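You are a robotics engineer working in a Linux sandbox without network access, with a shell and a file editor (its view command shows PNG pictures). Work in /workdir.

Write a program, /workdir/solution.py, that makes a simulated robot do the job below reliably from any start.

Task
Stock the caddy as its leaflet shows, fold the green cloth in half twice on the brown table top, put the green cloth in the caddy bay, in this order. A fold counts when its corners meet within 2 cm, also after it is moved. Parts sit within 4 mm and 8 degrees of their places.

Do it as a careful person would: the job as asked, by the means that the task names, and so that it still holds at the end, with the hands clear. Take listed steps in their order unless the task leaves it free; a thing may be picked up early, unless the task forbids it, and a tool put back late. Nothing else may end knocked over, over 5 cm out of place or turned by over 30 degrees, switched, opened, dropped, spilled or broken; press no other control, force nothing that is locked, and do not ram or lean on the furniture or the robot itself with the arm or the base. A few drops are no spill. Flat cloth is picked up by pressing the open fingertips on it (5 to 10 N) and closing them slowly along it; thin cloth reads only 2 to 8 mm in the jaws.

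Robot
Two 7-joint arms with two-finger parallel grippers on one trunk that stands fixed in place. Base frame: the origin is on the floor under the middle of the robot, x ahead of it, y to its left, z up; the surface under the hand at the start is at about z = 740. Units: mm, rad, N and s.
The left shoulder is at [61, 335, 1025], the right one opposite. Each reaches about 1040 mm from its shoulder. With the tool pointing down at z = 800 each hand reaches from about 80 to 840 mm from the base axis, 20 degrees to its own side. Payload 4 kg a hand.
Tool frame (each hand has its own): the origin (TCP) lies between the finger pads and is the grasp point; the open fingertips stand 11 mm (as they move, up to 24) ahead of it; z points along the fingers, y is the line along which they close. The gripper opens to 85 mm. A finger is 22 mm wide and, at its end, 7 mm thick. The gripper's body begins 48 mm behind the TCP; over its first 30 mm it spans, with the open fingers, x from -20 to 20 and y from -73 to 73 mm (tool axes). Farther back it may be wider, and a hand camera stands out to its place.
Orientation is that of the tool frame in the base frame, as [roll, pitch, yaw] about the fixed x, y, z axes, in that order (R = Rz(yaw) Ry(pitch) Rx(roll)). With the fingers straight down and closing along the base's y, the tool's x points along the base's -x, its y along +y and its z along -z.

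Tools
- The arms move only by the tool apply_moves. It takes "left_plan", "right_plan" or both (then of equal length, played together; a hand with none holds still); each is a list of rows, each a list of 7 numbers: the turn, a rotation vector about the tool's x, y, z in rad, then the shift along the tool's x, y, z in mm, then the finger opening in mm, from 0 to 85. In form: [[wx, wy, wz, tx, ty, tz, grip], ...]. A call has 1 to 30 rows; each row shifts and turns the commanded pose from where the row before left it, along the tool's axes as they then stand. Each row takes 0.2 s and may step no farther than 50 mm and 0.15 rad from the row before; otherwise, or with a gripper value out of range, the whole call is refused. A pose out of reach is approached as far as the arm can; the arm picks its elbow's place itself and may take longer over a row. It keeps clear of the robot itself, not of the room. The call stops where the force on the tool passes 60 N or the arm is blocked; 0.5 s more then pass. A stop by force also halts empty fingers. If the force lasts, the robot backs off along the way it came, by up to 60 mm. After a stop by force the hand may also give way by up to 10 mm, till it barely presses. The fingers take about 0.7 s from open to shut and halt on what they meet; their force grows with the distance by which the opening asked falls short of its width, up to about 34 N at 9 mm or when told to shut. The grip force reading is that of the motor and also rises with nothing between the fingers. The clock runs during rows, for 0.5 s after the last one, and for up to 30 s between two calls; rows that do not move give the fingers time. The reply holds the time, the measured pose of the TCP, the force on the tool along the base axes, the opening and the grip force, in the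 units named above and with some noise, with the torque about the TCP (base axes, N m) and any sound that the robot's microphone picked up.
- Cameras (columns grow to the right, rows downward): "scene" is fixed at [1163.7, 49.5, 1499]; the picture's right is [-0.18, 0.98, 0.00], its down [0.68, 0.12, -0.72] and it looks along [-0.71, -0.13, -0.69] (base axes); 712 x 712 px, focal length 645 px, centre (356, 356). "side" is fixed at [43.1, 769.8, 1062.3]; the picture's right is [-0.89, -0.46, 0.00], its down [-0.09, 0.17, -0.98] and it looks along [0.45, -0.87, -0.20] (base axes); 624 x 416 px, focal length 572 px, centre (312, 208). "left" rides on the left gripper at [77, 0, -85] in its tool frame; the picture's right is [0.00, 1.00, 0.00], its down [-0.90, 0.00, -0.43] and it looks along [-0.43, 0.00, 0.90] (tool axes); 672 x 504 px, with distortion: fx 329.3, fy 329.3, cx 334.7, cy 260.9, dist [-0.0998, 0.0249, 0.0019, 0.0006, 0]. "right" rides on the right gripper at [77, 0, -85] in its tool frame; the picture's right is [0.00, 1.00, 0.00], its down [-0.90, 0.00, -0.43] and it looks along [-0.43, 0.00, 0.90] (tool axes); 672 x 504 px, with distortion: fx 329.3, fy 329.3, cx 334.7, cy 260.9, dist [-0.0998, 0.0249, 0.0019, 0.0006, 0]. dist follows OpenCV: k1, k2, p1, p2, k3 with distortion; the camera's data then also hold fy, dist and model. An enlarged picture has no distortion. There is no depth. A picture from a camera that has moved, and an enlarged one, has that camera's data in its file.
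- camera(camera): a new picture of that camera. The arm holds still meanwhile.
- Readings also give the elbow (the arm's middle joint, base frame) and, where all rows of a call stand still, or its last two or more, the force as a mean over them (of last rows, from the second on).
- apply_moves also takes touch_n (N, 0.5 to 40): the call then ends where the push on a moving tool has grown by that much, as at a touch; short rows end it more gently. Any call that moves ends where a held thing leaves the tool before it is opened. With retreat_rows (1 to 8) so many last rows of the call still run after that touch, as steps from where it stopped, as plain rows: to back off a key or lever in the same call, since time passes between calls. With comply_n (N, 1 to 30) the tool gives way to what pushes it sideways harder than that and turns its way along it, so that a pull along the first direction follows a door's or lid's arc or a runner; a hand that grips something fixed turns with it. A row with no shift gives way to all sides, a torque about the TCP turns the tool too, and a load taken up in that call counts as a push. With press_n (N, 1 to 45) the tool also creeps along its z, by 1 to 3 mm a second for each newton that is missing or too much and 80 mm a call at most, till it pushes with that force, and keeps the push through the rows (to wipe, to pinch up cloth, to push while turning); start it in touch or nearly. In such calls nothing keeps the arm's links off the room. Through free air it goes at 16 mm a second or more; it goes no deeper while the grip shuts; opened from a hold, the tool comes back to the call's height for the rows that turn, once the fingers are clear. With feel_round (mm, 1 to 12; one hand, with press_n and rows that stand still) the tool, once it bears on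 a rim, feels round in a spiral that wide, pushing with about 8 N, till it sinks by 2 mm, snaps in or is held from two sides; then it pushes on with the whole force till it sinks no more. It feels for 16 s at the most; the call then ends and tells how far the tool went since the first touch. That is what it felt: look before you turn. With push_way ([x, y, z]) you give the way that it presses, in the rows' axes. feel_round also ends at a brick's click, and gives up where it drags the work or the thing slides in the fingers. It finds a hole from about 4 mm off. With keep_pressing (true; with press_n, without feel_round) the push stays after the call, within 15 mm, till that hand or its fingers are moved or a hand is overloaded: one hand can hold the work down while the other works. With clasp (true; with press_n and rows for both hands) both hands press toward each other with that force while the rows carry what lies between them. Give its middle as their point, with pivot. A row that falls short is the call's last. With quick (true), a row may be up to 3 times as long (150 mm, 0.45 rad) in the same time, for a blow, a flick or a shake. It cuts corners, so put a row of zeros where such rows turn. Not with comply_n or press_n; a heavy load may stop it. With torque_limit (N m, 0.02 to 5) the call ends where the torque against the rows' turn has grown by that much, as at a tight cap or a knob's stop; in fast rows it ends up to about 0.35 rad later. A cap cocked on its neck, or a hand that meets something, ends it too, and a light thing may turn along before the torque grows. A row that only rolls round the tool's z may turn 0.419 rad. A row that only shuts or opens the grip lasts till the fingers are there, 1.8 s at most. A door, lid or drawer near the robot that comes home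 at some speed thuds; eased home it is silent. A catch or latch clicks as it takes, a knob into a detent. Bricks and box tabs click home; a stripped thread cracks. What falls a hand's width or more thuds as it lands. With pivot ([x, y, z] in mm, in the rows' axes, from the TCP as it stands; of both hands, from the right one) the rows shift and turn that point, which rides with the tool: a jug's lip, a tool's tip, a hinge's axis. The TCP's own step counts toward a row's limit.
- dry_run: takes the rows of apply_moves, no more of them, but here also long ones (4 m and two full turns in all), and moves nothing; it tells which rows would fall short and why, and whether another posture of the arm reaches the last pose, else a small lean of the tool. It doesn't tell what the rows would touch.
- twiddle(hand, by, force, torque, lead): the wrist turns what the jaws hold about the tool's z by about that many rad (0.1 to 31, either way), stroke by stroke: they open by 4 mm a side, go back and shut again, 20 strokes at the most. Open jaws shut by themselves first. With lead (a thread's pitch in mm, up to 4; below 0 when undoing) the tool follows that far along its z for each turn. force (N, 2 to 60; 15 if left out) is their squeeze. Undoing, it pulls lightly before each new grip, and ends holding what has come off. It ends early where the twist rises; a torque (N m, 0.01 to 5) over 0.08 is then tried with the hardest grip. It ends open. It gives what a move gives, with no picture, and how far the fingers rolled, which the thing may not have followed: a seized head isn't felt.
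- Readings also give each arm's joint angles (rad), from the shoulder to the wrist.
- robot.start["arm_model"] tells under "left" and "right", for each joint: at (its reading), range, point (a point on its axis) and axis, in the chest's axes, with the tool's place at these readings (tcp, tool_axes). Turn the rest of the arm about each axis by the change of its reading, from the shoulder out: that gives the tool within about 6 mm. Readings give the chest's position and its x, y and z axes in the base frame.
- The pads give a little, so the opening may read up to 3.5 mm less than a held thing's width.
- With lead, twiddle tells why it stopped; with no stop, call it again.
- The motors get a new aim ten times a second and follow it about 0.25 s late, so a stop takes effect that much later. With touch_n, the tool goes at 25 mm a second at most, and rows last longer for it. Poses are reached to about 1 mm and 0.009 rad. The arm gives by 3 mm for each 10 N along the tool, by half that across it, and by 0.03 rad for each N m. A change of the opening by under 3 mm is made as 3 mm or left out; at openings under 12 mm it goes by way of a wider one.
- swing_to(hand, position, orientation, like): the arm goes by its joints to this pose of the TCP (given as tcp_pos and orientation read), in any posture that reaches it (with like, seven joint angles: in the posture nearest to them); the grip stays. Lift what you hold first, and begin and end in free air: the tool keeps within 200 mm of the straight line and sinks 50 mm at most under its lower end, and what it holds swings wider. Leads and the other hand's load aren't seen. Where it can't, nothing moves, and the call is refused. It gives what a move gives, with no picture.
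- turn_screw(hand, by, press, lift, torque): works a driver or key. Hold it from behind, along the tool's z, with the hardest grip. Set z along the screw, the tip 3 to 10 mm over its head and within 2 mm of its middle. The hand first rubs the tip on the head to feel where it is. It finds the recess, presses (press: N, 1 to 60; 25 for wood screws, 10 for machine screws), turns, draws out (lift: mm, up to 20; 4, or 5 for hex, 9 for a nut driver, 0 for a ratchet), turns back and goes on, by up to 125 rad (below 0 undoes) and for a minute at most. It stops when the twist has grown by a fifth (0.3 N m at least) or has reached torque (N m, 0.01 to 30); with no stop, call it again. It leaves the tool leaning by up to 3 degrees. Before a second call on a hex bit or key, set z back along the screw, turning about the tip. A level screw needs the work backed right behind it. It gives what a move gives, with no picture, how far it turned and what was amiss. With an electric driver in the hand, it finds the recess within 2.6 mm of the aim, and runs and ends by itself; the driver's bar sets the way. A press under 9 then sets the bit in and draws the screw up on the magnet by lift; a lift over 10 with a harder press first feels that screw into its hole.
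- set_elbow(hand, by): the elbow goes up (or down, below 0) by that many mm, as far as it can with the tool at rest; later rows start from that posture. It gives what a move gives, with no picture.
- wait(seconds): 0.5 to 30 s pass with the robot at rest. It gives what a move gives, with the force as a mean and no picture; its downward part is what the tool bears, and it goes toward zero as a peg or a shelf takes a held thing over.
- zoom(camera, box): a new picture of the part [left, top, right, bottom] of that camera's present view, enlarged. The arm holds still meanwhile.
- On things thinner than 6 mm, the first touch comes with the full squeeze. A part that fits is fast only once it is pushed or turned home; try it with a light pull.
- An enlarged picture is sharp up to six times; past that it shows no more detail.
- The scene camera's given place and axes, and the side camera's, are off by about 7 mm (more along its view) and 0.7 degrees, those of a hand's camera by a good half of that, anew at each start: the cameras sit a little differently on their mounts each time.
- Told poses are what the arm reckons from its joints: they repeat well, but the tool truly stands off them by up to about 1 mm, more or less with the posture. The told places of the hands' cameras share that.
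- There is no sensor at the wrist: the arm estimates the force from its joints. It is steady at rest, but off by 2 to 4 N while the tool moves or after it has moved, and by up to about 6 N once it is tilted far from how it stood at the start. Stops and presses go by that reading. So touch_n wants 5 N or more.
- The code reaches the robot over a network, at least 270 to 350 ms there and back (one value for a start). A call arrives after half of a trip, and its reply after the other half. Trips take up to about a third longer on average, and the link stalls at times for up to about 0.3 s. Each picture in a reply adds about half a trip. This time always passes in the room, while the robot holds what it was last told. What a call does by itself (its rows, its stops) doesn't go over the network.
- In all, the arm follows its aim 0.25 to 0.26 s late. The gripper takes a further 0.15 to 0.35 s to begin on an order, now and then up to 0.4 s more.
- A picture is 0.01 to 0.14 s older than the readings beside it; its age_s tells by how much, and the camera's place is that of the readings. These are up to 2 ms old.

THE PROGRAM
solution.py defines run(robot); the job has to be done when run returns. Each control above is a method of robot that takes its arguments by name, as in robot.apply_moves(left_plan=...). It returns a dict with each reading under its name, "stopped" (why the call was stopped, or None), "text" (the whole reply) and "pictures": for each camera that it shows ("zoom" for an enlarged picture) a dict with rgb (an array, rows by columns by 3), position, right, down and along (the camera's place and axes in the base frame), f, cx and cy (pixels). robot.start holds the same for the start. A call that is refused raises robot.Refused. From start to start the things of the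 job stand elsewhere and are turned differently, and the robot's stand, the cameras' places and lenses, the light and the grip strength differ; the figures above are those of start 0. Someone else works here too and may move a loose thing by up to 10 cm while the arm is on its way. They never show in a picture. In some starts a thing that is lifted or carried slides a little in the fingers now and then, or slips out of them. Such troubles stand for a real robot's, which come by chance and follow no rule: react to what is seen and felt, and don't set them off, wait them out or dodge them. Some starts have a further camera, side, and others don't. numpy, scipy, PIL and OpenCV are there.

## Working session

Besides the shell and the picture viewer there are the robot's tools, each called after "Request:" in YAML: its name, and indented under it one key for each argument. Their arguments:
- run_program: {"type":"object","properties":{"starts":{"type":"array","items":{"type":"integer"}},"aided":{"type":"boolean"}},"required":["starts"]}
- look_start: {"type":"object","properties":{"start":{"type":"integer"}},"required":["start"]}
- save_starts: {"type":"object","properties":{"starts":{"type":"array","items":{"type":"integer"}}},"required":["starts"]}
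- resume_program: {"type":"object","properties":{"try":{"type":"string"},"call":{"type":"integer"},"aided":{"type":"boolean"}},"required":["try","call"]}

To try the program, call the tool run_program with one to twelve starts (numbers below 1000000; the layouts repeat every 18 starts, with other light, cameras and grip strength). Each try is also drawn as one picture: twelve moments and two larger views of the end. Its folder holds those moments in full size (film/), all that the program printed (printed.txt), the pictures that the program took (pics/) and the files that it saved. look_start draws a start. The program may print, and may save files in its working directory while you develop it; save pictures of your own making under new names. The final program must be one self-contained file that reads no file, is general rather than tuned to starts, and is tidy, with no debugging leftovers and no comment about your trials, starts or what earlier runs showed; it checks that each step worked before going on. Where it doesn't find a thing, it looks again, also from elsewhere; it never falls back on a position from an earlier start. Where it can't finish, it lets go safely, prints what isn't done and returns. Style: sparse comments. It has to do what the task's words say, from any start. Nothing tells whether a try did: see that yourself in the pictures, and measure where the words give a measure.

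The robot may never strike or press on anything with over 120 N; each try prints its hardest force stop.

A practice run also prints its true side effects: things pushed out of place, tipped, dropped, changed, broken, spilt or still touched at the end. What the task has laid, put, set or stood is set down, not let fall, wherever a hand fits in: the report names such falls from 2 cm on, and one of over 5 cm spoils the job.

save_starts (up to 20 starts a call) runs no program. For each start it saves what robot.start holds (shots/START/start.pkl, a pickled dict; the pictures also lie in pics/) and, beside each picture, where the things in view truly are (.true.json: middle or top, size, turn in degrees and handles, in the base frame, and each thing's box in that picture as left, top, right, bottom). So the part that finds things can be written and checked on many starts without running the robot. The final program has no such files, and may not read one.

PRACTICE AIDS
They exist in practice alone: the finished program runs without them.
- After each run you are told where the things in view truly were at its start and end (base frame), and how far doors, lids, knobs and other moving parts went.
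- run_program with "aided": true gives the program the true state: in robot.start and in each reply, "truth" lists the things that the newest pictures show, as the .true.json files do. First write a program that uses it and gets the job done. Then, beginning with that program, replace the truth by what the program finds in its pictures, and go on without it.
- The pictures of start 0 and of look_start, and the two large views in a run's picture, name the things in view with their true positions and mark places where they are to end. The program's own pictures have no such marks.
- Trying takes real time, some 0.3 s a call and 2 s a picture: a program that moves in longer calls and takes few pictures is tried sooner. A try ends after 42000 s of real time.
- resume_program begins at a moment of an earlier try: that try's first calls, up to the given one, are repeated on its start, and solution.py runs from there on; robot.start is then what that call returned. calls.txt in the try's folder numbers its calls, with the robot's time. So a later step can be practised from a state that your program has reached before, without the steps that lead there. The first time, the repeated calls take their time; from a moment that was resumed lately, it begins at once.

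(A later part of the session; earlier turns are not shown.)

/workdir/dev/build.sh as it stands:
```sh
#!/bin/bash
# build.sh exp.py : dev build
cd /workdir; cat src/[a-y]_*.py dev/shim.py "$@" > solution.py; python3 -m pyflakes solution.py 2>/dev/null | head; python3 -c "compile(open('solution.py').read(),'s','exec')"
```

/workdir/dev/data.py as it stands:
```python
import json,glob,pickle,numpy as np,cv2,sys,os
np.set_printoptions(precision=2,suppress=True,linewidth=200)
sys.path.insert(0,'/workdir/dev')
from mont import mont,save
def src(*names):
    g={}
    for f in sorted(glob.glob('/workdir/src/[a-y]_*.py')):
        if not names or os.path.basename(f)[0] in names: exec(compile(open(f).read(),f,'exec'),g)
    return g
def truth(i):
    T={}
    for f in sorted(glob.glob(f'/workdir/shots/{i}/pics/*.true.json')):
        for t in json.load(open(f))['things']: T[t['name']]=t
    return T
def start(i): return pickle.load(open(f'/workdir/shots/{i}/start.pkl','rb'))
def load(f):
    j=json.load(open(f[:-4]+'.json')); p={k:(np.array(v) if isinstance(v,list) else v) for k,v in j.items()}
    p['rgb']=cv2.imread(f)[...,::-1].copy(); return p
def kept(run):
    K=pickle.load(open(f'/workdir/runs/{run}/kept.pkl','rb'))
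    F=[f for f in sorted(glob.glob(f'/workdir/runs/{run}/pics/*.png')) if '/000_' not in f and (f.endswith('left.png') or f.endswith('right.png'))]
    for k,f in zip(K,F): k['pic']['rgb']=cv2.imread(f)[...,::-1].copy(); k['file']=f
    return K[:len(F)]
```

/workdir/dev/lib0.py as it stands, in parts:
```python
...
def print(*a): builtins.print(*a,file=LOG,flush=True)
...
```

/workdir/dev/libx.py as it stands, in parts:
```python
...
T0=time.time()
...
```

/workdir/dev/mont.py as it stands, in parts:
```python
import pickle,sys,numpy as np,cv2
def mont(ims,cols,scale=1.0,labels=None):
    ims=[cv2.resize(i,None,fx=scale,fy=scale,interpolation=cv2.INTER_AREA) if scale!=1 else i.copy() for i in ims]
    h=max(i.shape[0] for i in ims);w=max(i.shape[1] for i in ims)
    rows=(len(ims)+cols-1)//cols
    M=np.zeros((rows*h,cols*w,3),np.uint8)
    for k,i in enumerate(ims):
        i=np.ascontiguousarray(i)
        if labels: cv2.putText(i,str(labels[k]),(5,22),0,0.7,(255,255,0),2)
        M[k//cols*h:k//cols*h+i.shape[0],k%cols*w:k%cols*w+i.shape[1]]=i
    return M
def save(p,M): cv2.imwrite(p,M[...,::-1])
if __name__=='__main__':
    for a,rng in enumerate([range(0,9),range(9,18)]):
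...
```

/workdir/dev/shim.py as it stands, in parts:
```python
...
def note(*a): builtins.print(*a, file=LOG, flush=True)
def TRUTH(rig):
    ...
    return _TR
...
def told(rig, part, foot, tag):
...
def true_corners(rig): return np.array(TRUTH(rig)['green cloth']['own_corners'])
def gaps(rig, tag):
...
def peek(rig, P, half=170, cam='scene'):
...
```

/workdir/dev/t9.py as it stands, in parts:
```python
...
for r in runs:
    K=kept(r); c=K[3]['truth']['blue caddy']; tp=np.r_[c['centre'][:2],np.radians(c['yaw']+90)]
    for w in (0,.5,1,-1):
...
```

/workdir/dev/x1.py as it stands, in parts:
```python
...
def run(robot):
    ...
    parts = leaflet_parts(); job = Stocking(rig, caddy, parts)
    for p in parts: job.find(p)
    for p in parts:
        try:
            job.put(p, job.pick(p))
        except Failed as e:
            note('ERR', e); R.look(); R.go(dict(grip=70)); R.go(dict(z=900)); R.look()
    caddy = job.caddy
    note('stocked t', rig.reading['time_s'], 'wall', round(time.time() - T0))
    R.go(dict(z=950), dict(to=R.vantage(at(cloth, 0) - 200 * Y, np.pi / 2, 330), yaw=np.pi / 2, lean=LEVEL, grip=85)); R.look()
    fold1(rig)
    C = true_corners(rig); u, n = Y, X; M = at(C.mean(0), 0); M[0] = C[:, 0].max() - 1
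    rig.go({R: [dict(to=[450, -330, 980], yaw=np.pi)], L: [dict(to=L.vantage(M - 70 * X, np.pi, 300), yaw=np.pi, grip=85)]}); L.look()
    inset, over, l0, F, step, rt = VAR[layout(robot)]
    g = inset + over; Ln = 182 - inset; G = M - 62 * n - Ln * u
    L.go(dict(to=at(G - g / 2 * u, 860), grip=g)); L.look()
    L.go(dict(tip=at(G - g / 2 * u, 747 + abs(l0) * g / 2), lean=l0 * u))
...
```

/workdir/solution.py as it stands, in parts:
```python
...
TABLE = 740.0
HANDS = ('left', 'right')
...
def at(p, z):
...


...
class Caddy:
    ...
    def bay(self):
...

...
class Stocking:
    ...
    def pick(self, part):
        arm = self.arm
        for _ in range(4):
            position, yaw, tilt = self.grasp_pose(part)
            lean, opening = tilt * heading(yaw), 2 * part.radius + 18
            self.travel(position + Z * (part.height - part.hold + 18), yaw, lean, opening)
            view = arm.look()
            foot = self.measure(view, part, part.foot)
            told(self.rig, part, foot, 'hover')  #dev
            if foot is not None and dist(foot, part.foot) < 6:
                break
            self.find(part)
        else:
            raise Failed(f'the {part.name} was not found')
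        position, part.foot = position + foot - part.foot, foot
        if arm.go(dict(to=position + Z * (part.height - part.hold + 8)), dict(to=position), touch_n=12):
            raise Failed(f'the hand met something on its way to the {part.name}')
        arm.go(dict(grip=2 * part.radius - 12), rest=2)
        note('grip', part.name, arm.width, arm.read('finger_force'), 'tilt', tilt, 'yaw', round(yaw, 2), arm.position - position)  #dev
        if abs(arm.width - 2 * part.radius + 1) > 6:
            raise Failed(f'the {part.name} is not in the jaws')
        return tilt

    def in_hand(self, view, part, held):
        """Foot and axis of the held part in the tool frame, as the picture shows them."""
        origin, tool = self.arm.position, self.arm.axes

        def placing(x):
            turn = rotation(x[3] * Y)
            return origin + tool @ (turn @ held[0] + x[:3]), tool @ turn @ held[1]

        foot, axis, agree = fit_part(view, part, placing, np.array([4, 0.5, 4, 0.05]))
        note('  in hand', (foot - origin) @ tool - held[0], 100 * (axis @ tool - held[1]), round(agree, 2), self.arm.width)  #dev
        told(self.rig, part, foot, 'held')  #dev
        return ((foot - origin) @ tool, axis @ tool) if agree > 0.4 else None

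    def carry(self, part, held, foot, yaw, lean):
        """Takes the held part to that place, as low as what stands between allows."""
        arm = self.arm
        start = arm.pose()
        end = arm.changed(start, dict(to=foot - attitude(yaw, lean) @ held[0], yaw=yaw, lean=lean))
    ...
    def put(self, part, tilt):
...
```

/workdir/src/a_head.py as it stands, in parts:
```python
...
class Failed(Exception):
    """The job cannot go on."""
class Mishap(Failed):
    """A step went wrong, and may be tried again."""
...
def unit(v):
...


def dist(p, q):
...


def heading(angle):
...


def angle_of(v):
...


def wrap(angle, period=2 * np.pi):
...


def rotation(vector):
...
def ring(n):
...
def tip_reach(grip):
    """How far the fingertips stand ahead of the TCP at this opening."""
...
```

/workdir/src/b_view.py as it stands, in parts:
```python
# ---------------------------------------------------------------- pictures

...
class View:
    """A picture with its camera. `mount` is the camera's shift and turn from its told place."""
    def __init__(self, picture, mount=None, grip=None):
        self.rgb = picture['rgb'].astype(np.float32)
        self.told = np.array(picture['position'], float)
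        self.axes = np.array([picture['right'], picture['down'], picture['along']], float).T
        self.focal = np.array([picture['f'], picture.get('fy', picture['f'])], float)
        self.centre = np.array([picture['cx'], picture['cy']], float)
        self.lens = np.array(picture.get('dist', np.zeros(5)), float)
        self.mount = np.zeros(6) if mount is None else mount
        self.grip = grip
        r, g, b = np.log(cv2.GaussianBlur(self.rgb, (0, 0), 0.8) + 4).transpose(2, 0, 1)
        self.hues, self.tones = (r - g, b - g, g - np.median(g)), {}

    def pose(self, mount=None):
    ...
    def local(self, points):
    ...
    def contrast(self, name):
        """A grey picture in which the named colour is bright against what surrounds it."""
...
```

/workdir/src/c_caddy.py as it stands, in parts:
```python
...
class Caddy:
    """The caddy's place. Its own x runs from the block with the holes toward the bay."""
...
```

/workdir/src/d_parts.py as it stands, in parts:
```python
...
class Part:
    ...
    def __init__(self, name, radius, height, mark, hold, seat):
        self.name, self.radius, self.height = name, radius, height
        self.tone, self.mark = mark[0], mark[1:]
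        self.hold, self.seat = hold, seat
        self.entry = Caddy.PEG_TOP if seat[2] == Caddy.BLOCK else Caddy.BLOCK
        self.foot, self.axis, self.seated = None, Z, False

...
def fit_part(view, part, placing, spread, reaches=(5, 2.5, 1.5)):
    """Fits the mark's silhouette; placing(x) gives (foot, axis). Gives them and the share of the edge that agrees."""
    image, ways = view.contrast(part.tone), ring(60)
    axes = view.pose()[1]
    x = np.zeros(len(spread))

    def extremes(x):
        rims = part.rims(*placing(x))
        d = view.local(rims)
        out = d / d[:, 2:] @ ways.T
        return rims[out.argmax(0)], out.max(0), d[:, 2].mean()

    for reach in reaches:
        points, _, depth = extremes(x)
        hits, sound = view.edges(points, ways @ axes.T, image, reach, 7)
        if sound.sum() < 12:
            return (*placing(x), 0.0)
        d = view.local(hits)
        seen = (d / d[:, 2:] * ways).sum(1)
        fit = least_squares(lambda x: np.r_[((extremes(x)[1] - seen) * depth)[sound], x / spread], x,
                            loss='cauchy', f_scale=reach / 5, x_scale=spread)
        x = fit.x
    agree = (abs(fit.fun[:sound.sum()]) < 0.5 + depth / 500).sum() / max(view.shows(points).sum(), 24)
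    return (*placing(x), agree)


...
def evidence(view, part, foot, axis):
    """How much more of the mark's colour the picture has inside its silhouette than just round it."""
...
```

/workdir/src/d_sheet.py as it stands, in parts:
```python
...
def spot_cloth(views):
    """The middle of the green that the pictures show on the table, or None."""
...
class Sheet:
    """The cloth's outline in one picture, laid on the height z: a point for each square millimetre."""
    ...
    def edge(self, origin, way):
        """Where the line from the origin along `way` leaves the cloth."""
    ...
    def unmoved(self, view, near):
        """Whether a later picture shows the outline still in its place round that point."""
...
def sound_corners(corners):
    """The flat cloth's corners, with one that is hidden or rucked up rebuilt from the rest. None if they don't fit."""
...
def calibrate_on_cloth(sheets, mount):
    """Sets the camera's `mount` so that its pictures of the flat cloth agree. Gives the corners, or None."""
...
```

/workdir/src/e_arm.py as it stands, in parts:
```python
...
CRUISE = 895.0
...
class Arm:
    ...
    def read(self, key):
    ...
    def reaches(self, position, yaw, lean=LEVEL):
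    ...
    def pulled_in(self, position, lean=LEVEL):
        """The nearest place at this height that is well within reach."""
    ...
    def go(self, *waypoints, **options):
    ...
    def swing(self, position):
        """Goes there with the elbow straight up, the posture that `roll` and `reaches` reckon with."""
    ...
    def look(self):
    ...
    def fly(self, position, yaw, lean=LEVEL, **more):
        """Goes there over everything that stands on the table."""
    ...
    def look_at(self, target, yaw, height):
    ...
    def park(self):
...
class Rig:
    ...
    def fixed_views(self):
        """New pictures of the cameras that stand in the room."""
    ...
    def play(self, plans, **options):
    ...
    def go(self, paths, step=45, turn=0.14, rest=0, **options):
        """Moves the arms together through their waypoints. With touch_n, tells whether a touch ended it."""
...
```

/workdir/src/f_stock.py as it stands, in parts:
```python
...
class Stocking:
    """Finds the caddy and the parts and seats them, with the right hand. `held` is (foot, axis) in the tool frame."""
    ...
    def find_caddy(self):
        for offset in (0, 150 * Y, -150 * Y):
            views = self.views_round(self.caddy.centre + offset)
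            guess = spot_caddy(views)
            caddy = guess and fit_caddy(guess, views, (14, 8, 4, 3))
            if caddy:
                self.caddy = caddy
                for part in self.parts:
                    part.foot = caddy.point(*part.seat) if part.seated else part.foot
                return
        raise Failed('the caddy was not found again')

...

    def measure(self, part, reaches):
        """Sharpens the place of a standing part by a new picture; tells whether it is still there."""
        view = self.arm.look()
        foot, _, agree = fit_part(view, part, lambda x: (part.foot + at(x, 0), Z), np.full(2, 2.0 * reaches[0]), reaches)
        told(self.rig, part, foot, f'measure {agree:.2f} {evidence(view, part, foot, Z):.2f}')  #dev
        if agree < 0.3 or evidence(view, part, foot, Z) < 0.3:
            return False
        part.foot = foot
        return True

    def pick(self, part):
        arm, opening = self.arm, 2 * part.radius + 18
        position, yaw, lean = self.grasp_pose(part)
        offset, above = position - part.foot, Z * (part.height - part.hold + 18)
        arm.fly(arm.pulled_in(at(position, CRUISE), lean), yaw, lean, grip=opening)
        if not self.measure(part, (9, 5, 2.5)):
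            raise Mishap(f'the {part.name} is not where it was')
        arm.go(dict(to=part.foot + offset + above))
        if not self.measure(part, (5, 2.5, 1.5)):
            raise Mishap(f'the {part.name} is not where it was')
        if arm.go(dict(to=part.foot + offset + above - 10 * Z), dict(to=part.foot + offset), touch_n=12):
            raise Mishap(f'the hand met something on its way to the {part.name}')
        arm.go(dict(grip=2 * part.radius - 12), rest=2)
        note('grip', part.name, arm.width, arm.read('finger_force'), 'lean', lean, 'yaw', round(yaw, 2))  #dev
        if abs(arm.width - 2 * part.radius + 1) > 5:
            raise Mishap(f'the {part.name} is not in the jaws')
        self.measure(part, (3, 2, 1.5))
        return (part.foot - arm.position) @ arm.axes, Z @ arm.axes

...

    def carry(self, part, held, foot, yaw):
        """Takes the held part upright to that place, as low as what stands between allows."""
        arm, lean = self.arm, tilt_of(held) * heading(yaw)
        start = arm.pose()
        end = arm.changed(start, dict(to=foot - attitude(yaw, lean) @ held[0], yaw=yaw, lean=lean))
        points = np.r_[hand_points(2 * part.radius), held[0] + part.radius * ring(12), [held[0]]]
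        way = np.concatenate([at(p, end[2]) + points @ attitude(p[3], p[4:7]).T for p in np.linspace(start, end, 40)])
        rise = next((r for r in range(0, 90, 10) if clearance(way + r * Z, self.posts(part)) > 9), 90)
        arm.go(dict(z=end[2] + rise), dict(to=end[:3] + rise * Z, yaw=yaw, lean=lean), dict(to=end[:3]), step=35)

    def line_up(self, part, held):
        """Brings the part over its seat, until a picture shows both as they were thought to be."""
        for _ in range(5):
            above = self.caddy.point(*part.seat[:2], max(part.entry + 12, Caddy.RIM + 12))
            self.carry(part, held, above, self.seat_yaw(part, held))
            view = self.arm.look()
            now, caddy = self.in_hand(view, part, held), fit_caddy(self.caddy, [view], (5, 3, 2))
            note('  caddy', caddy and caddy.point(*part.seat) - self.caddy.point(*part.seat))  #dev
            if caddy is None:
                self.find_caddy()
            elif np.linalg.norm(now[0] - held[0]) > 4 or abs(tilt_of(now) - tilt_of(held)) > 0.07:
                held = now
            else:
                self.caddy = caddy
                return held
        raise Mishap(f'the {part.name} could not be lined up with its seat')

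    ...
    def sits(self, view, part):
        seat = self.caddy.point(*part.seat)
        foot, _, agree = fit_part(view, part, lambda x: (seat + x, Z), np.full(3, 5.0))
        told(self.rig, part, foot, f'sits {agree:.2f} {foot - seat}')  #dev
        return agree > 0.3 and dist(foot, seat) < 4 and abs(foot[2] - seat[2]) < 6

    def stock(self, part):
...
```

```bash
cd /workdir; python3 - <<'E'
p='src/d_parts.py'; s=open(p).read()
s=s.replace("""    image, ways = view.contrast(part.tone), ring(60)
    axes = view.pose()[1]
    x = np.zeros(len(spread))
""","""    ways, axes, x = ring(60), view.pose()[1], np.zeros(len(spread))
""")
s=s.replace("""        points, _, depth = extremes(x)
""","""        points, _, depth = extremes(x)
        # The glossy cap has no steady colour of its own: close by, any edge will do.
        image = view.shades if part.tone == 'grey' and reach <= 3 else view.contrast(part.tone)
""")
open(p,'w').write(s)
p='src/b_view.py'; s=open(p).read()
s=s.replace("""        self.hues, self.tones = (r - g, b - g, g - np.median(g)), {}
""","""        self.hues, self.shades, self.tones = (r - g, b - g, g - np.median(g)), 40 * np.log(self.rgb + 10), {}
""")
open(p,'w').write(s)
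p='src/f_stock.py'; s=open(p).read()
a=s.index("        self.measure(part, (3, 2, 1.5))\n"); b=s.index("    def carry(")
s=s[:a]+'''        view = arm.look()
        self.measure(view, part, (3, 2, 1.5))
        part.in_camera = view.local(part.foot), Z @ view.pose()[1]
        return self.in_tool(part.foot, Z)

    def in_tool(self, foot, axis):
        return (foot - self.arm.position) @ self.arm.axes, axis @ self.arm.axes

    def in_hand(self, view, part):
        """How the part now sits in the jaws: as before, unless the picture clearly shows that it slid."""
        if abs(self.arm.width - 2 * part.radius + 1) > 5:
            raise Mishap(f'the {part.name} slipped')
        (eye, axes), grasp, across = view.pose(), self.arm.position, self.arm.axes[:, 1]
        foot, axis = eye + axes @ part.in_camera[0], axes @ part.in_camera[1]

        def fit(sunk, tipped):
            def placing(x):
                turn = rotation((tipped + x[2]) * across)
                return grasp + turn @ (foot - grasp) - (sunk + x[0]) * Z + x[1] * np.cross(across, Z), turn @ axis
            return fit_part(view, part, placing, np.array([4, 3, 0.05]), (3, 2, 1.5))

        now = fit(0, 0)
        if now[2] < 0.7:
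            best = max((fit(sunk, tipped) for sunk in range(0, 21, 4) for tipped in np.arange(-3, 4) * 0.1),
                       key=lambda f: f[2] - np.linalg.norm(f[0] - foot) / 200)
            now = best if best[2] > now[2] + 0.15 else now
        note('  in hand', (now[0] - foot) @ self.arm.axes, 57 * (now[1] - axis), round(now[2], 2), self.arm.width)  #dev
        if now[2] > 0.55 and np.linalg.norm(now[0] - foot) > 2:
            foot, axis = now[:2]
            part.in_camera = view.local(foot), axis @ axes
        told(self.rig, part, foot, 'held')  #dev
        return self.in_tool(foot, axis)

'''+s[b:]
s=s.replace('''    def measure(self, part, reaches):
        """Sharpens the place of a standing part by a new picture; tells whether it is still there."""
        view = self.arm.look()
''','''    def measure(self, view, part, reaches):
        """Sharpens the place of a standing part; tells whether the picture shows it there."""
''')
s=s.replace('''        if agree < 0.3 or evidence(view, part, foot, Z) < 0.3:
            return False
        part.foot = foot
        return True
''','''        part.foot = foot if agree > 0.3 else part.foot
        return agree > 0.3 and evidence(view, part, foot, Z) > 0.3
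''')
s=s.replace("self.measure(part, (9, 5, 2.5))","self.measure(arm.look(), part, (9, 5, 2.5))").replace("self.measure(part, (5, 2.5, 1.5))","self.measure(arm.look(), part, (4, 2.5, 1.5))")
s=s.replace("""self.in_hand(view, part, held), fit_caddy""","""self.in_hand(view, part), fit_caddy""")
s=s.replace("""                self.caddy = caddy
                return held
""","""                self.caddy = caddy
                return now
""")
s=s.replace("fit_part(view, part, lambda x: (seat + x, Z), np.full(3, 5.0))","fit_part(view, part, lambda x: (seat + x, Z), np.full(3, 4.0), (3, 2, 1.5))")
s=s.replace("return agree > 0.3 and dist(foot, seat) < 4 and abs(foot[2] - seat[2]) < 6","return agree > 0.4 and dist(foot, seat) < 4 and abs(foot[2] - seat[2]) < 6")
open(p,'w').write(s)
p='src/d_parts.py'; s=open(p).read()
s=s.replace("self.foot, self.axis, self.seated = None, Z, False","self.foot, self.axis, self.in_camera, self.seated = None, Z, None, False")
open(p,'w').write(s)
E
cat > src/g_fold.py <<'E'
# ---------------------------------------------------------------- folding

class Folding:
    """Folds the cloth beside the caddy. `away` and `left` are the caddy's axes, as the robot faces them."""

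    def __init__(self, rig, caddy):
        self.rig, self.caddy = rig, caddy
        self.turn = wrap(caddy.pose[2], np.pi)
        self.away, self.left = heading(self.turn), heading(self.turn + np.pi / 2)

    def point(self, away, left, z):
        """A point counted from the middle of the bay."""
        return at(self.caddy.bay + away * self.away + left * self.left, z)

    def pinch(self, arms, opening, force=7, still=None):
        """Presses the open fingertips on the cloth and closes them along it; the finger toward `still` stays put."""
        self.rig.play({arm: [[0] * 6 + [opening]] * 3 for arm in arms}, press_n=force)
        widths = [*np.linspace(opening, 12, int((opening - 12) / 6) + 2), 0]
        plans = {}
        for arm in arms:
            side = 0 if still is None else arm.axes[:, 1] @ still
            plans[arm] = [[0, 0, 0, 0, side * (a - b) / 2, tip_reach(a) - tip_reach(b) - 0.01, b]
                          for a, b in zip(widths, widths[1:])] + [[0] * 7] * 3
        self.rig.play(plans, press_n=force)
        for a in arms: note('pinch', a.name, a.position, 'F', a.read('contact_force'), 'w', a.width, a.read('finger_force'))  #dev

    def survey(self, place):
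        """Pictures of the flat cloth from three sides set the left camera's mount. Gives a Sheet and the corners."""
        arm = self.rig.left
        for _ in range(4):
            view = arm.look_at(place, np.pi, 470)
            seen = spot_cloth([view])
            seen = spot_cloth(self.rig.fixed_views()) if seen is None else seen
            if seen is None or dist(seen, place) > 45:
                place = place + 120 * Y if seen is None else seen
                continue
            sheet = Sheet(view, seen)
            views = [arm.look_at(sheet.centre, sheet.turn() + k * np.pi / 2, 470) for k in (1, 3)]
            corners = calibrate_on_cloth([sheet] + [Sheet(v, seen) for v in views], arm.mount)
            note('cloth', corners is not None and (corners - true_corners(self.rig))[:, :2].ravel(), arm.mount * [1, 1, 1, 57, 57, 57])  #dev
            if corners is not None:
                return Sheet(view, seen), corners
        raise Failed('the cloth was not found lying flat')

    def plan_first_fold(self, grips, yaws, front):
        """Where the crease is laid, and how far the right hand must lean out: within reach, and in line with the bay."""
        left, right = self.rig.left, self.rig.right
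        across, half = unit(grips[left] - grips[right]), dist(*grips.values()) / 2
        options = []
        for out in np.arange(0, 0.61, 0.1):
            if not right.reaches(at(grips[right], 815), yaws[right], -out * across):
                continue
            for away in range(-90, -260, -10):
                for side in range(340, 450, 20):
                    crease = self.point(away, side, 0)
                    start, lean = at(crease + 215 * self.away, 925), -0.25 * self.away
                    if (crease[0] - half * abs(self.left[0]) > front
                            and right.reaches(start - half * self.left, self.turn + np.pi / 2, lean - out * self.left)
                            and left.reaches(start + half * self.left, self.turn - np.pi / 2, lean)
                            and left.reaches(self.point(away + 90, side - 170, 830), np.pi)
                            and right.reaches(self.point(away + 80, side, 800), np.pi)):
                        options.append((away - 300 * out - abs(side - 360), out, crease))
        if not options:
            raise Failed('there is no room within reach to fold the cloth')
        return max(options, key=lambda o: o[0])[1:]

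    def first_fold(self, sheet, corners):
        """Both hands pinch the middle line, lift it till the halves hang together and lay them down toward the robot."""
        rig, left, right = self.rig, self.rig.left, self.rig.right
        ends = {left: corners[2:].mean(0), right: corners[:2].mean(0)}
        across, sides = unit(ends[left] - ends[right]), {left: 1, right: -1}
        grips = {arm: sheet.edge(corners.mean(0), s * across) - 32 * s * across for arm, s in sides.items()}
        if VARIANT['old']: grips = {arm: ends[arm] - 35 * s * across for arm, s in sides.items()}  #dev
        yaws = {arm: angle_of(-s * across) for arm, s in sides.items()}
        front = min(corners[:, 0].min(), self.caddy.centre[0] - Caddy.HALF[0]) + 15
        out, crease = self.plan_first_fold(grips, yaws, front)
        outs, half = {left: 0, right: -out}, dist(*grips.values()) / 2
        note('plan', out, (crease - self.caddy.bay) @ rotation(self.turn * Z), crease, front)  #dev
        for arm in sides:
            arm.fly(arm.pulled_in(at(grips[arm], CRUISE), outs[arm] * across), yaws[arm], outs[arm] * across, grip=45)
        if not all(sheet.unmoved(arm.look(), grips[arm]) for arm in sides):
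            raise Mishap('the cloth is not where it was')
        rig.go({arm: [dict(tip=at(grips[arm], 790)), dict(tip=at(grips[arm], 745 + 11 * abs(outs[arm])))] for arm in sides})
        self.pinch(sides, 45)
        rig.go({arm: [dict(by=50 * Z)] for arm in sides}, step=25)

        def lay(away, z):
            return {arm: dict(tip=at(crease + away * self.away + s * (half - 11 * abs(outs[arm])) * self.left, z),
                              yaw=self.turn - s * np.pi / 2, lean=outs[arm] * self.left - 0.25 * self.away)
                    for arm, s in sides.items()}

        path = [lay(*p) for p in ((215, 900), (215, 890), (170, 868), (135, 852), (66, 793), (0, 744))]
        rig.go({arm: [poses[arm] for poses in path] for arm in sides}, step=20)
        rig.go({arm: [dict(grip=25)] for arm in sides})
        rig.go({arm: [dict(by=35 * Z - 12 * self.away), dict(by=100 * Z)] for arm in sides}, step=35)
        gaps(rig, 'fold1')  #dev
        right.park()
        return crease + 76 * self.away

    def measure(self, arm, place, height):
        """The folded cloth's outline and corners, from above."""
        for _ in range(3):
            sheet = Sheet(arm.look_at(place, self.turn + np.pi, height), place, TABLE + 4)
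            corners = sheet.corners(self.turn)
            if np.isfinite(corners).all():
                return sheet, corners
            place, height = sheet.centre, height + 40
        raise Mishap('the cloth is partly hidden')

    def second_fold(self, place):
        """The left hand takes both layers at the strip's right end and turns them over onto the left end."""
        arm = self.rig.left
        arm.go(dict(grip=85))
        sheet, corners = self.measure(arm, place, 320)
        note('strip', sheet.area, (corners - true_corners(self.rig)[[0, 0, 2, 2]])[:, :2].ravel())  #dev
        across, opening = unit(corners[2] - corners[1]), 62
        inward = np.cross(Z, across)
        middle, flap = (corners[1] + corners[2]) / 2 + 62 * inward, dist(corners[1], corners[2]) / 2 - 49.5
        start = middle - (flap + opening / 2) * across
        arm.fly(at(start, 830), angle_of(inward), grip=opening)
        arm.go(dict(tip=at(start, 748), lean=-0.04 * across))
        self.pinch([arm], opening, 10, across)
        arc = ((-0.9, 27, -0.05), (-0.55, 82, 0), (-0.15, 118, 0), (0.15, 118, 0.24), (0.6, 75, 0.48), (0.92, 27, 0.6),
               (1, 14, 0.6))
        arm.go(*[dict(tip=at(middle + s * flap * across, 743 + z), lean=tilt * across) for s, z, tilt in arc], step=20)
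        arm.go(dict(grip=20))
        arm.go(dict(by=35 * across + 15 * Z), dict(by=10 * across + 100 * Z), step=15)
        gaps(self.rig, 'fold2')  #dev
        return middle + 14 * inward + 91 * across


E
cat > dev/x2.py <<'E'
VARIANT = {}
CAD = {0:(570,-308),1:(617,-214),2:(559,-338),3:(586,-272),4:(513,-364),5:(610,-221),6:(521,-358),7:(538,-224),8:(556,-333),9:(604,-321),10:(553,-318),11:(550,-361),12:(587,-319),13:(600,-366),14:(668,-265),15:(571,-253),16:(568,-298),17:(545,-367)}
# A side: (inner finger's inset, opening, still finger?, force, distance from C); open side: (side, inset, opening, still?, force, from corner)
A = dict(a1=(80,70,0,8,76), a2=(80,70,0,8,45), a3=(38,55,1,7,40), a4=(55,72,1,10,76), a5=(25,42,1,10,76), a6=(95,85,0,14,76))
O = dict(o1=('D',82,70,0,10,62), o2=('C',82,70,0,10,70), o3=('C',55,72,1,10,70), o4=('D',55,72,1,10,62))
VAR = {1:('a1','o2'),14:('a2','o3'),13:('a3','o1'),5:('a4','o2'),7:('a5','o3'),2:('a6','o4'),3:('a1','o1'),9:('a2','o4'),12:('a3','o2'),4:('a4','o1'),15:('a5','o4'),17:('a6','o3')}

def grasp(job, G, inward, opening, still, force, yaw):
    R = job.rig.right; c = G - opening / 2 * inward; out = 0
    while not R.reaches(at(c, 830), yaw, out * heading(yaw) * -np.sign(heading(yaw) @ (c - R.shoulder))) and out < .6: out += .1
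    lean = out * heading(yaw) * -np.sign(heading(yaw) @ (c - R.shoulder)); note('out', out)
    R.fly(at(c, 830), yaw, lean, grip=opening)
    R.go(dict(tip=at(c, 756 + 11 * out), lean=lean - (0.08 * inward if still else 0)))
    job.pinch([R], opening, force, inward if still else None)
    return R.position + R.axes[:, 2] * 24

def run(robot):
    rig = Rig(robot); L, R = rig.left, rig.right; T = TRUTH(rig)
    k = min(CAD, key=lambda k: dist(CAD[k], T['blue caddy']['centre'])); va, vo = VAR[k]; VARIANT['old'] = k % 2; note('VAR', k, va, vo)
    try:
        place = spot_cloth([View(p, None, 85 if n in HANDS else None) for n, p in robot.start['pictures'].items()])
        L.swing(L.home)
        job = Stocking(rig); job.survey()
        t = TRUTH(rig)['blue caddy']; note('caddy', job.caddy.pose[:2] - t['centre'][:2], np.degrees(wrap(job.caddy.pose[2])) - t['yaw'] - 90, R.mount * [1, 1, 1, 57, 57, 57])
        for p in job.parts: job.stock(p)
        note('stocked t', rig.reading['time_s'], 'wall', round(time.time() - T0))
        R.park()
        job = Folding(rig, job.caddy); n, u = job.away, job.left
        place = job.second_fold(job.first_fold(*job.survey(place)))
        L.park(); R.go(dict(grip=85))
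        sheet, C = job.measure(R, place, 300); note('pile', sheet.area, C[:, :2].ravel())
        inset, g, still, F, off = A[va]
        line = sheet.centre + n * ((C[2] - sheet.centre) @ n - off)
        G = sheet.edge(line, -u) + inset * u
        P = grasp(job, G, u, g, still, F, job.turn + np.pi); gaps(rig, 'Apinch'); R.look()
        R.go(dict(tip=at(P - 15 * u, 765), lean=-.2 * u), dict(tip=at(P - 50 * u, 795), lean=-.4 * u), dict(tip=at(P - 80 * u, 798)), step=20); gaps(rig, 'Aup')
        peek(rig, at(P, 760))
        R.go(dict(tip=at(P - 110 * u, 772), lean=-.3 * u), dict(tip=at(P - 130 * u, 754), lean=-.2 * u), step=15)
        R.go(dict(grip=25)); R.go(dict(by=45 * Z - 8 * u), step=35); gaps(rig, 'Adone')
        R.go(dict(grip=85))
        sheet, C = job.measure(R, place - 110 * u, 300)
        side, inset, g, still, F, off = O[vo]
        a = sheet.turn(); n2, u2 = heading(a), heading(a + np.pi / 2)
        out, lat, depth = (u2, n2, 182) if side == 'D' else (n2, u2, 152)
        G = sheet.edge(sheet.centre + lat * ((C[2] - sheet.centre) @ lat - off), out) - inset * out
        yaw = a + (np.pi if side == 'D' else 1.5 * np.pi)
        P = grasp(job, G, -out, g, still, F, yaw); gaps(rig, 'Opinch'); R.look()
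        Lh = depth - (inset - 10 if still else inset - g / 2); ins = depth - Lh
        R.go(dict(tip=at(P - 10 * out, 790)), step=15); gaps(rig, 'Oup')
        d = -u if side == 'C' else n * np.sign(job.caddy.axes[0, 0])
        yaw += wrap(angle_of(d) - angle_of(out))
        end = job.caddy.bay + d * (depth / 2 - ins + 8) + np.cross(Z, d) * (np.cross(Z, out) @ (P - sheet.centre))
        R.go(dict(tip=at(P - 80 * out, 780 + Lh)), step=25); gaps(rig, 'Ohang'); peek(rig, at(P - 80 * out, 840)); peek(rig, at(P - 80 * out, 840), 170, 'side')
        t1 = .25 if side == 'C' or d[0] < 0 else 0.05
        S = lambda s, z, t: dict(tip=at(end - s * d, z), lean=t * d, yaw=yaw)
        R.go(S(Lh + 15, 780 + Lh, 0), step=25)
        R.go(S(Lh + 10, 746 + Lh * .95, 0), S(Lh * .88, 746 + .73 * Lh, t1 * .5), step=15); peek(rig, at(job.caddy.bay, 790))
        R.go(S(.43 * Lh, 750 + .34 * Lh, t1), S(0, 758, t1), step=15); gaps(rig, 'Olaid')
        R.go(dict(grip=25)); R.go(dict(by=45 * Z + 8 * d), step=35); gaps(rig, 'bay')
        R.go(dict(grip=85)); R.look_at(job.caddy.bay, job.turn + np.pi, 300)
    except Exception as e:
        import traceback; note('ERR', repr(e), traceback.format_exc()); rig.fixed_views()
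E
dev/build.sh dev/x2.py; cat > dev/t18.py <<'E'
# kinematic mock: checks the first fold's plan in all layouts
from data import *
g=src(); globals().update(g); g['note']=print
class Rb: pass
for i in range(18):
    r=Rb(); r.start=start(i); rig=Rig(r); T=truth(i); t=T['blue caddy']
    job=Folding(rig,Caddy(*t['centre'][:2],np.radians(t['yaw']+90)))
    C=sound_corners(np.array(T['green cloth']['own_corners'])); L,R=rig.left,rig.right
    ends={L:C[2:].mean(0),R:C[:2].mean(0)}; a=unit(ends[L]-ends[R]); grips={L:ends[L]-20*a,R:ends[R]+44*a}; yaws={L:angle_of(-a),R:angle_of(a)}
    front=min(C[:,0].min(),t['centre'][0]-162)+15; xe=T['brown table top']['top'][0]-340
    try: out,cr=job.plan_first_fold(grips,yaws,front); print(i,round(out,1),((cr-job.caddy.bay)@rotation(job.turn*Z))[:2].round(),'crease-xe',round(cr[0]-xe),'front-xe',front-xe,L.reaches(at(grips[L],895),yaws[L]))
    except Failed as e: print(i,e)
E
cd dev; python3 t18.py
```

```text
0 0.0 [-100.  360.] crease-xe 165 front-xe 61.0 True
1 0.6 [-110.  340.] crease-xe 79 front-xe 30.0 True
2 0.0 [-90. 360.] crease-xe 113 front-xe 7.0 True
3 there is no room within reach to fold the cloth
4 0.0 [-100.  360.] crease-xe 114 front-xe 26.0 True
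5 0.0 [-150.  340.] crease-xe 129 front-xe 37.0 True
6 0.0 [-90. 360.] crease-xe 89 front-xe 34.0 True
7 0.0 [-90. 360.] crease-xe 137 front-xe 51.0 True
8 0.0 [-100.  360.] crease-xe 151 front-xe 36.0 True
9 0.0 [-130.  380.] crease-xe 132 front-xe 27.0 True
10 0.0 [-90. 360.] crease-xe 152 front-xe 46.0 True
11 0.0 [-100.  380.] crease-xe 138 front-xe 44.0 True
12 0.0 [-120.  380.] crease-xe 189 front-xe 24.0 True
13 0.0 [-150.  400.] crease-xe 116 front-xe 34.0 True
14 0.0 [-160.  360.] crease-xe 103 front-xe 16.0 True
15 0.0 [-90. 360.] crease-xe 106 front-xe 84.0 True
16 0.0 [-100.  360.] crease-xe 138 front-xe 31.0 True
17 0.0 [-100.  380.] crease-xe 133 front-xe 55.0 True
```

```bash
cd /workdir; python3 - <<'E'
p='src/g_fold.py'; s=open(p).read()
s=s.replace("def plan_first_fold(self, grips, yaws, front):","def plan_first_fold(self, grips, front):")
s=s.replace("right.reaches(at(grips[right], 815), yaws[right], -out * across)","right.reaches(at(grips[right], 800), angle_of(-across), -out * across)")
s=s.replace("range(-90, -260, -10)","range(-20, -260, -10)")
s=s.replace("right.reaches(start - half * self.left, self.turn + np.pi / 2,","right.reaches(start - half * self.left, self.turn - np.pi / 2,")
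s=s.replace("options.append((away - 300 * out - abs(side - 360), out, crease))","options.append((-abs(away + 85) - 600 * out - abs(side - 360), out, crease))")
s=s.replace("        yaws = {arm: angle_of(-s * across) for arm, s in sides.items()}\n","")
s=s.replace("self.plan_first_fold(grips, yaws, front)","self.plan_first_fold(grips, front)")
s=s.replace("""            arm.fly(arm.pulled_in(at(grips[arm], CRUISE), outs[arm] * across), yaws[arm], outs[arm] * across, grip=45)""","""            lean = outs[arm] * across
            arm.fly(arm.pulled_in(at(grips[arm], 860) + 100 * lean, lean), angle_of(-across), lean, grip=45)""")
s=s.replace("yaw=self.turn - s * np.pi / 2, lean","yaw=self.turn - np.pi / 2, lean")
s=s.replace("rig.go({arm: [dict(tip=at(grips[arm], 790)), dict(tip=at(grips[arm], 745 + 11 * abs(outs[arm])))] for arm in sides})","rig.go({arm: [dict(tip=at(grips[arm], z + 11 * abs(outs[arm]))) for z in (770, 745)] for arm in sides})")
s=s.replace("dict(by=50 * Z)] for arm in sides}, step=25)","dict(by=35 * Z)] for arm in sides}, step=25)")
s=s.replace("""        rig.go({arm: [dict(by=35 * Z - 12 * self.away), dict(by=100 * Z)] for arm in sides}, step=35)""","""        rig.go({arm: [dict(by=35 * Z - 12 * self.away), dict(by=60 * Z)] for arm in sides}, step=35)""")
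open(p,'w').write(s)
E
sed -i 's/job.plan_first_fold(grips,yaws,front)/job.plan_first_fold(grips,front)/' dev/t18.py; cd dev; python3 t18.py; cd ..; dev/build.sh dev/x2.py; cat runs/012_start20/calls.txt | head -5; ls runs/012_start20
```

```text
0 0.0 [-100.  360.] crease-xe 165 front-xe 61.0 True
1 0.6 [-110.  340.] crease-xe 79 front-xe 30.0 True
2 0.0 [-80. 360.] crease-xe 123 front-xe 7.0 True
3 0.0 [-70. 360.] crease-xe 42 front-xe 18.0 True
4 0.0 [-100.  360.] crease-xe 114 front-xe 26.0 True
5 0.0 [-150.  340.] crease-xe 129 front-xe 37.0 True
6 0.0 [-80. 360.] crease-xe 99 front-xe 34.0 True
7 0.0 [-80. 360.] crease-xe 147 front-xe 51.0 True
8 0.0 [-100.  360.] crease-xe 151 front-xe 36.0 True
9 0.0 [-130.  380.] crease-xe 132 front-xe 27.0 True
10 0.0 [-80. 360.] crease-xe 162 front-xe 46.0 True
11 0.0 [-100.  380.] crease-xe 138 front-xe 44.0 True
12 0.0 [-120.  380.] crease-xe 189 front-xe 24.0 True
13 0.0 [-150.  400.] crease-xe 116 front-xe 34.0 True
14 0.0 [-160.  360.] crease-xe 103 front-xe 16.0 True
15 0.0 [-80. 360.] crease-xe 116 front-xe 84.0 True
16 0.0 [-100.  360.] crease-xe 138 front-xe 31.0 True
17 0.0 [-100.  380.] crease-xe 133 front-xe 55.0 True
1 13.9 s swing_to
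2 14.2 s camera
3 17.6 s apply_moves
4 17.9 s camera
5 21.3 s apply_moves
calls.txt
film
film.png
kept.pkl
log.txt
pics
printed.txt
solution.py
```

Request:
run_program:
  starts: [37,50,49,41,43,38,39,45,48,40,51,53]
  aided: true

```text
start 37: the program ran to its end; ended at 188 s after 89 calls; force stops 0; side effects: none; picture: runs/013_start37/film.png
truly, at the start (base frame, mm): blue caddy middle [617.0, -213.0, 773.0], turned -86.0 degrees; filler tub middle [536.0, -36.0, 761.0], turned -29.0 degrees; roller sleeve middle [692.0, -16.0, 778.0], turned 94.0 degrees; stain bottle middle [608.0, -17.0, 773.0], turned 150.0 degrees; green cloth middle [673.0, 227.0, 742.0], its own corners [[555.0, 15.0, 741.0], [810.0, 69.0, 741.0], [796.0, 418.0, 742.0], [495.0, 375.0, 741.0]], 99% lying open; brown table top top [780.0, 325.0, 740.0], turned -90.0 degrees; caddy bay top [652.0, -211.0, 746.0], turned -86.0 degrees; white mailer right inner wall middle [590.0, 487.0, 741.0], turned to 0.0 degrees (shut 90.0, open 0.0); white mailer right wall top middle [590.0, 519.0, 741.0], turned to 0.0 degrees (shut 90.0, open 0.0)
truly, at the end (base frame, mm): blue caddy middle [617.0, -213.0, 773.0], turned -86.0 degrees; filler tub middle [486.0, -163.0, 767.0], turned -101.0 degrees; roller sleeve middle [491.0, -228.0, 800.0], turned 69.0 degrees; stain bottle middle [494.0, -284.0, 779.0], turned -146.0 degrees; green cloth middle [551.0, 244.0, 746.0], its own corners [[580.0, 311.0, 752.0], [611.0, 347.0, 753.0], [617.0, 348.0, 741.0], [603.0, 329.0, 741.0]], 29% lying open; brown table top top [780.0, 325.0, 740.0], turned -90.0 degrees; caddy bay top [652.0, -211.0, 746.0], turned -86.0 degrees; white mailer right front ear middle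 [505.0, 560.0, 741.0], turned to -0.0 degrees (shut 90.0, open 0.0); white mailer right inner wall middle [590.0, 487.0, 741.0], turned to 0.0 degrees (shut 90.0, open 0.0); white mailer right wall top middle [590.0, 519.0, 741.0], turned to 0.0 degrees (shut 90.0, open 0.0); white mailer right outer wall middle [590.0, 552.0, 741.0], turned to -0.0 degrees (shut 90.0, open 0.0); white mailer front wall middle [504.0, 670.0, 741.0], turned to 0.0 degrees (shut 90.0, open 0.0); white mailer middle [590.0, 670.0, 741.0], turned -90.0 degrees; white mailer right back ear middle [674.0, 560.0, 741.0], turned to 0.0 degrees (shut 90.0, open 0.0); white mailer left front ear middle [505.0, 780.0, 741.0], turned to -0.0 degrees (shut 90.0, open 0.0); white mailer back wall middle [676.0, 670.0, 741.0], turned to -0.0 degrees (shut 90.0, open 0.0)
truly, parts that move: white mailer right inner wall turns from 90 (shut) to 0 (open) degrees: 0 at the start, 0 to 0 on the way, 0 at the end; white mailer right wall top turns from 90 (shut) to 0 (open) degrees: 0 at the start, 0 to 0 on the way, 0 at the end; white mailer right front ear turns from 90 (shut) to 0 (open) degrees: -0 at the start, -0 to -0 on the way, -0 at the end; white mailer right outer wall turns from 90 (shut) to 0 (open) degrees: -0 at the start, -0 to -0 on the way, -0 at the end; white mailer front wall turns from 90 (shut) to 0 (open) degrees: 0 at the start, 0 to 0 on the way, 0 at the end; white mailer right back ear turns from 90 (shut) to 0 (open) degrees: 0 at the start, 0 to 0 on the way, 0 at the end; white mailer left front ear turns from 90 (shut) to 0 (open) degrees: -0 at the start, -0 to -0 on the way, -0 at the end; white mailer back wall turns from 90 (shut) to 0 (open) degrees: -0 at the start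, -0 to -0 on the way, -0 at the end

start 50: the program ran to its end; ended at 267 s after 132 calls; force stops 0; side effects: none; picture: runs/013_start50/film.png
truly, at the start (base frame, mm): blue caddy middle [668.0, -266.0, 773.0], turned -90.0 degrees; filler tub middle [498.0, -110.0, 761.0], turned -163.0 degrees; roller sleeve middle [829.0, -107.0, 778.0], turned -6.0 degrees; stain bottle middle [622.0, -122.0, 773.0], turned 12.0 degrees; green cloth middle [609.0, 202.0, 741.0], its own corners [[465.0, -1.0, 741.0], [769.0, 26.0, 741.0], [745.0, 390.0, 741.0], [441.0, 363.0, 741.0]], 100% lying open; brown table top top [780.0, 275.0, 740.0], turned -90.0 degrees; caddy bay top [703.0, -266.0, 746.0], turned -90.0 degrees
truly, at the end (base frame, mm): blue caddy middle [668.0, -266.0, 773.0], turned -90.0 degrees; filler tub middle [541.0, -205.0, 767.0], turned 91.0 degrees; roller sleeve middle [541.0, -271.0, 800.0], turned -16.0 degrees; stain bottle middle [541.0, -328.0, 779.0], turned 5.0 degrees; green cloth middle [722.0, -234.0, 759.0], its own corners [[757.0, -359.0, 747.0], [788.0, -341.0, 758.0], [808.0, -336.0, 747.0], [782.0, -47.0, 741.0]], 38% lying open; brown table top top [780.0, 275.0, 740.0], turned -90.0 degrees; caddy bay top [703.0, -266.0, 746.0], turned -90.0 degrees; white mailer right front ear middle [505.0, 510.0, 741.0], turned to -0.0 degrees (shut 90.0, open 0.0); white mailer front wall middle [504.0, 620.0, 741.0], turned to 0.0 degrees (shut 90.0, open 0.0); leaflet middle [983.0, -132.0, 873.0], turned -85.0 degrees; white mailer right wall top middle [590.0, 469.0, 741.0], turned to 0.0 degrees (shut 90.0, open 0.0); white mailer right outer wall middle [590.0, 502.0, 741.0], turned to -0.0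 degrees (shut 90.0, open 0.0); white mailer right inner wall middle [590.0, 437.0, 741.0], turned to 0.0 degrees (shut 90.0, open 0.0); white mailer middle [590.0, 620.0, 741.0], turned -90.0 degrees; white mailer left front ear middle [505.0, 730.0, 741.0], turned to -0.0 degrees (shut 90.0, open 0.0); white mailer right back ear middle [675.0, 510.0, 741.0], turned to 0.0 degrees (shut 90.0, open 0.0)
truly, parts that move: white mailer right front ear turns from 90 (shut) to 0 (open) degrees: -0 at the start, -0 to -0 on the way, -0 at the end; white mailer front wall turns from 90 (shut) to 0 (open) degrees: 0 at the start, 0 to 0 on the way, 0 at the end; white mailer right wall top turns from 90 (shut) to 0 (open) degrees: 0 at the start, 0 to 0 on the way, 0 at the end; white mailer right outer wall turns from 90 (shut) to 0 (open) degrees: -0 at the start, -0 to -0 on the way, -0 at the end; white mailer right inner wall turns from 90 (shut) to 0 (open) degrees: 0 at the start, 0 to 0 on the way, 0 at the end; white mailer left front ear turns from 90 (shut) to 0 (open) degrees: -0 at the start, -0 to -0 on the way, -0 at the end; white mailer right back ear turns from 90 (shut) to 0 (open) degrees: 0 at the start, 0 to 0 on the way, 0 at the end; white mailer back wall turns from 90 (shut) to 0 (open) degrees: -0 at the start, -0 to -0 on the way, -0 at the end

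start 49: the program ran to its end; ended at 238 s after 114 calls; force stops 0; side effects: none; picture: runs/013_start49/film.png
truly, at the start (base frame, mm): blue caddy middle [600.0, -366.0, 773.0], turned -93.0 degrees; filler tub middle [566.0, -213.0, 761.0], turned -97.0 degrees; roller sleeve middle [642.0, -174.0, 778.0], turned 138.0 degrees; stain bottle middle [476.0, -198.0, 773.0], turned 135.0 degrees; green cloth middle [586.0, 109.0, 741.0], its own corners [[454.0, -101.0, 741.0], [756.0, -57.0, 741.0], [711.0, 305.0, 741.0], [409.0, 261.0, 741.0]], 100% lying open; brown table top top [730.0, 175.0, 740.0], turned -90.0 degrees; caddy bay top [635.0, -368.0, 746.0], turned -93.0 degrees
truly, at the end (base frame, mm): blue caddy middle [601.0, -366.0, 773.0], turned -93.0 degrees; filler tub middle [476.0, -299.0, 767.0], turned 140.0 degrees; roller sleeve middle [473.0, -367.0, 800.0], turned 120.0 degrees; stain bottle middle [471.0, -421.0, 779.0], turned -154.0 degrees; green cloth middle [653.0, -372.0, 756.0], its own corners [[735.0, -449.0, 754.0], [731.0, -438.0, 752.0], [706.0, -441.0, 748.0], [713.0, -424.0, 747.0]], 25% lying open; brown table top top [730.0, 175.0, 740.0], turned -90.0 degrees; caddy bay top [635.0, -368.0, 746.0], turned -93.0 degrees; white mailer front wall middle [454.0, 520.0, 741.0], turned to 0.0 degrees (shut 90.0, open 0.0); white mailer right front ear middle [455.0, 410.0, 741.0], turned to -0.0 degrees (shut 90.0, open 0.0); white mailer middle [540.0, 520.0, 741.0], turned -90.0 degrees; white mailer left front ear middle [455.0, 630.0, 741.0], turned to -0.0 degrees (shut 90.0, open 0.0); white mailer right outer wall middle [540.0, 402.0, 741.0], turned to -0.0 degrees (shut 90.0, open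 0.0); white mailer right wall top middle [540.0, 369.0, 741.0], turned to 0.0 degrees (shut 90.0, open 0.0); white mailer right inner wall middle [540.0, 337.0, 741.0], turned to 0.0 degrees (shut 90.0, open 0.0); white mailer left outer wall middle [540.0, 638.0, 741.0], turned to -0.0 degrees (shut 90.0, open 0.0); white mailer back wall middle [626.0, 520.0, 741.0], turned to -0.0 degrees (shut 90.0, open 0.0)
truly, parts that move: white mailer front wall turns from 90 (shut) to 0 (open) degrees: 0 at the start, 0 to 0 on the way, 0 at the end; white mailer right front ear turns from 90 (shut) to 0 (open) degrees: -0 at the start, -0 to -0 on the way, -0 at the end; white mailer left front ear turns from 90 (shut) to 0 (open) degrees: -0 at the start, -0 to -0 on the way, -0 at the end; white mailer right outer wall turns from 90 (shut) to 0 (open) degrees: -0 at the start, -0 to -0 on the way, -0 at the end; white mailer right wall top turns from 90 (shut) to 0 (open) degrees: 0 at the start, 0 to 0 on the way, 0 at the end; white mailer right inner wall turns from 90 (shut) to 0 (open) degrees: 0 at the start, 0 to 0 on the way, 0 at the end; white mailer left outer wall turns from 90 (shut) to 0 (open) degrees: -0 at the start, -0 to -0 on the way, -0 at the end; white mailer back wall turns from 90 (shut) to 0 (open) degrees: -0 at the start, -0 to -0 on the way, -0 at the end

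start 41: the program ran to its end; ended at 185 s after 89 calls; force stops 0; side effects: none; picture: runs/013_start41/film.png
truly, at the start (base frame, mm): blue caddy middle [610.0, -221.0, 773.0], turned -94.0 degrees; filler tub middle [632.0, -48.0, 761.0], turned -83.0 degrees; roller sleeve middle [514.0, -35.0, 778.0], turned -174.0 degrees; stain bottle middle [711.0, -20.0, 773.0], turned -94.0 degrees; green cloth middle [572.0, 241.0, 741.0], its own corners [[412.0, 51.0, 741.0], [717.0, 53.0, 741.0], [723.0, 418.0, 741.0], [418.0, 415.0, 741.0]], 100% lying open; brown table top top [730.0, 325.0, 740.0], turned -90.0 degrees; caddy bay top [645.0, -223.0, 746.0], turned -94.0 degrees; white mailer right inner wall middle [540.0, 487.0, 741.0], turned to 0.0 degrees (shut 90.0, open 0.0); white mailer right wall top middle [540.0, 519.0, 741.0], turned to 0.0 degrees (shut 90.0, open 0.0); white mailer right outer wall middle [540.0, 552.0, 741.0], turned to -0.0 degrees (shut 90.0, open 0.0)
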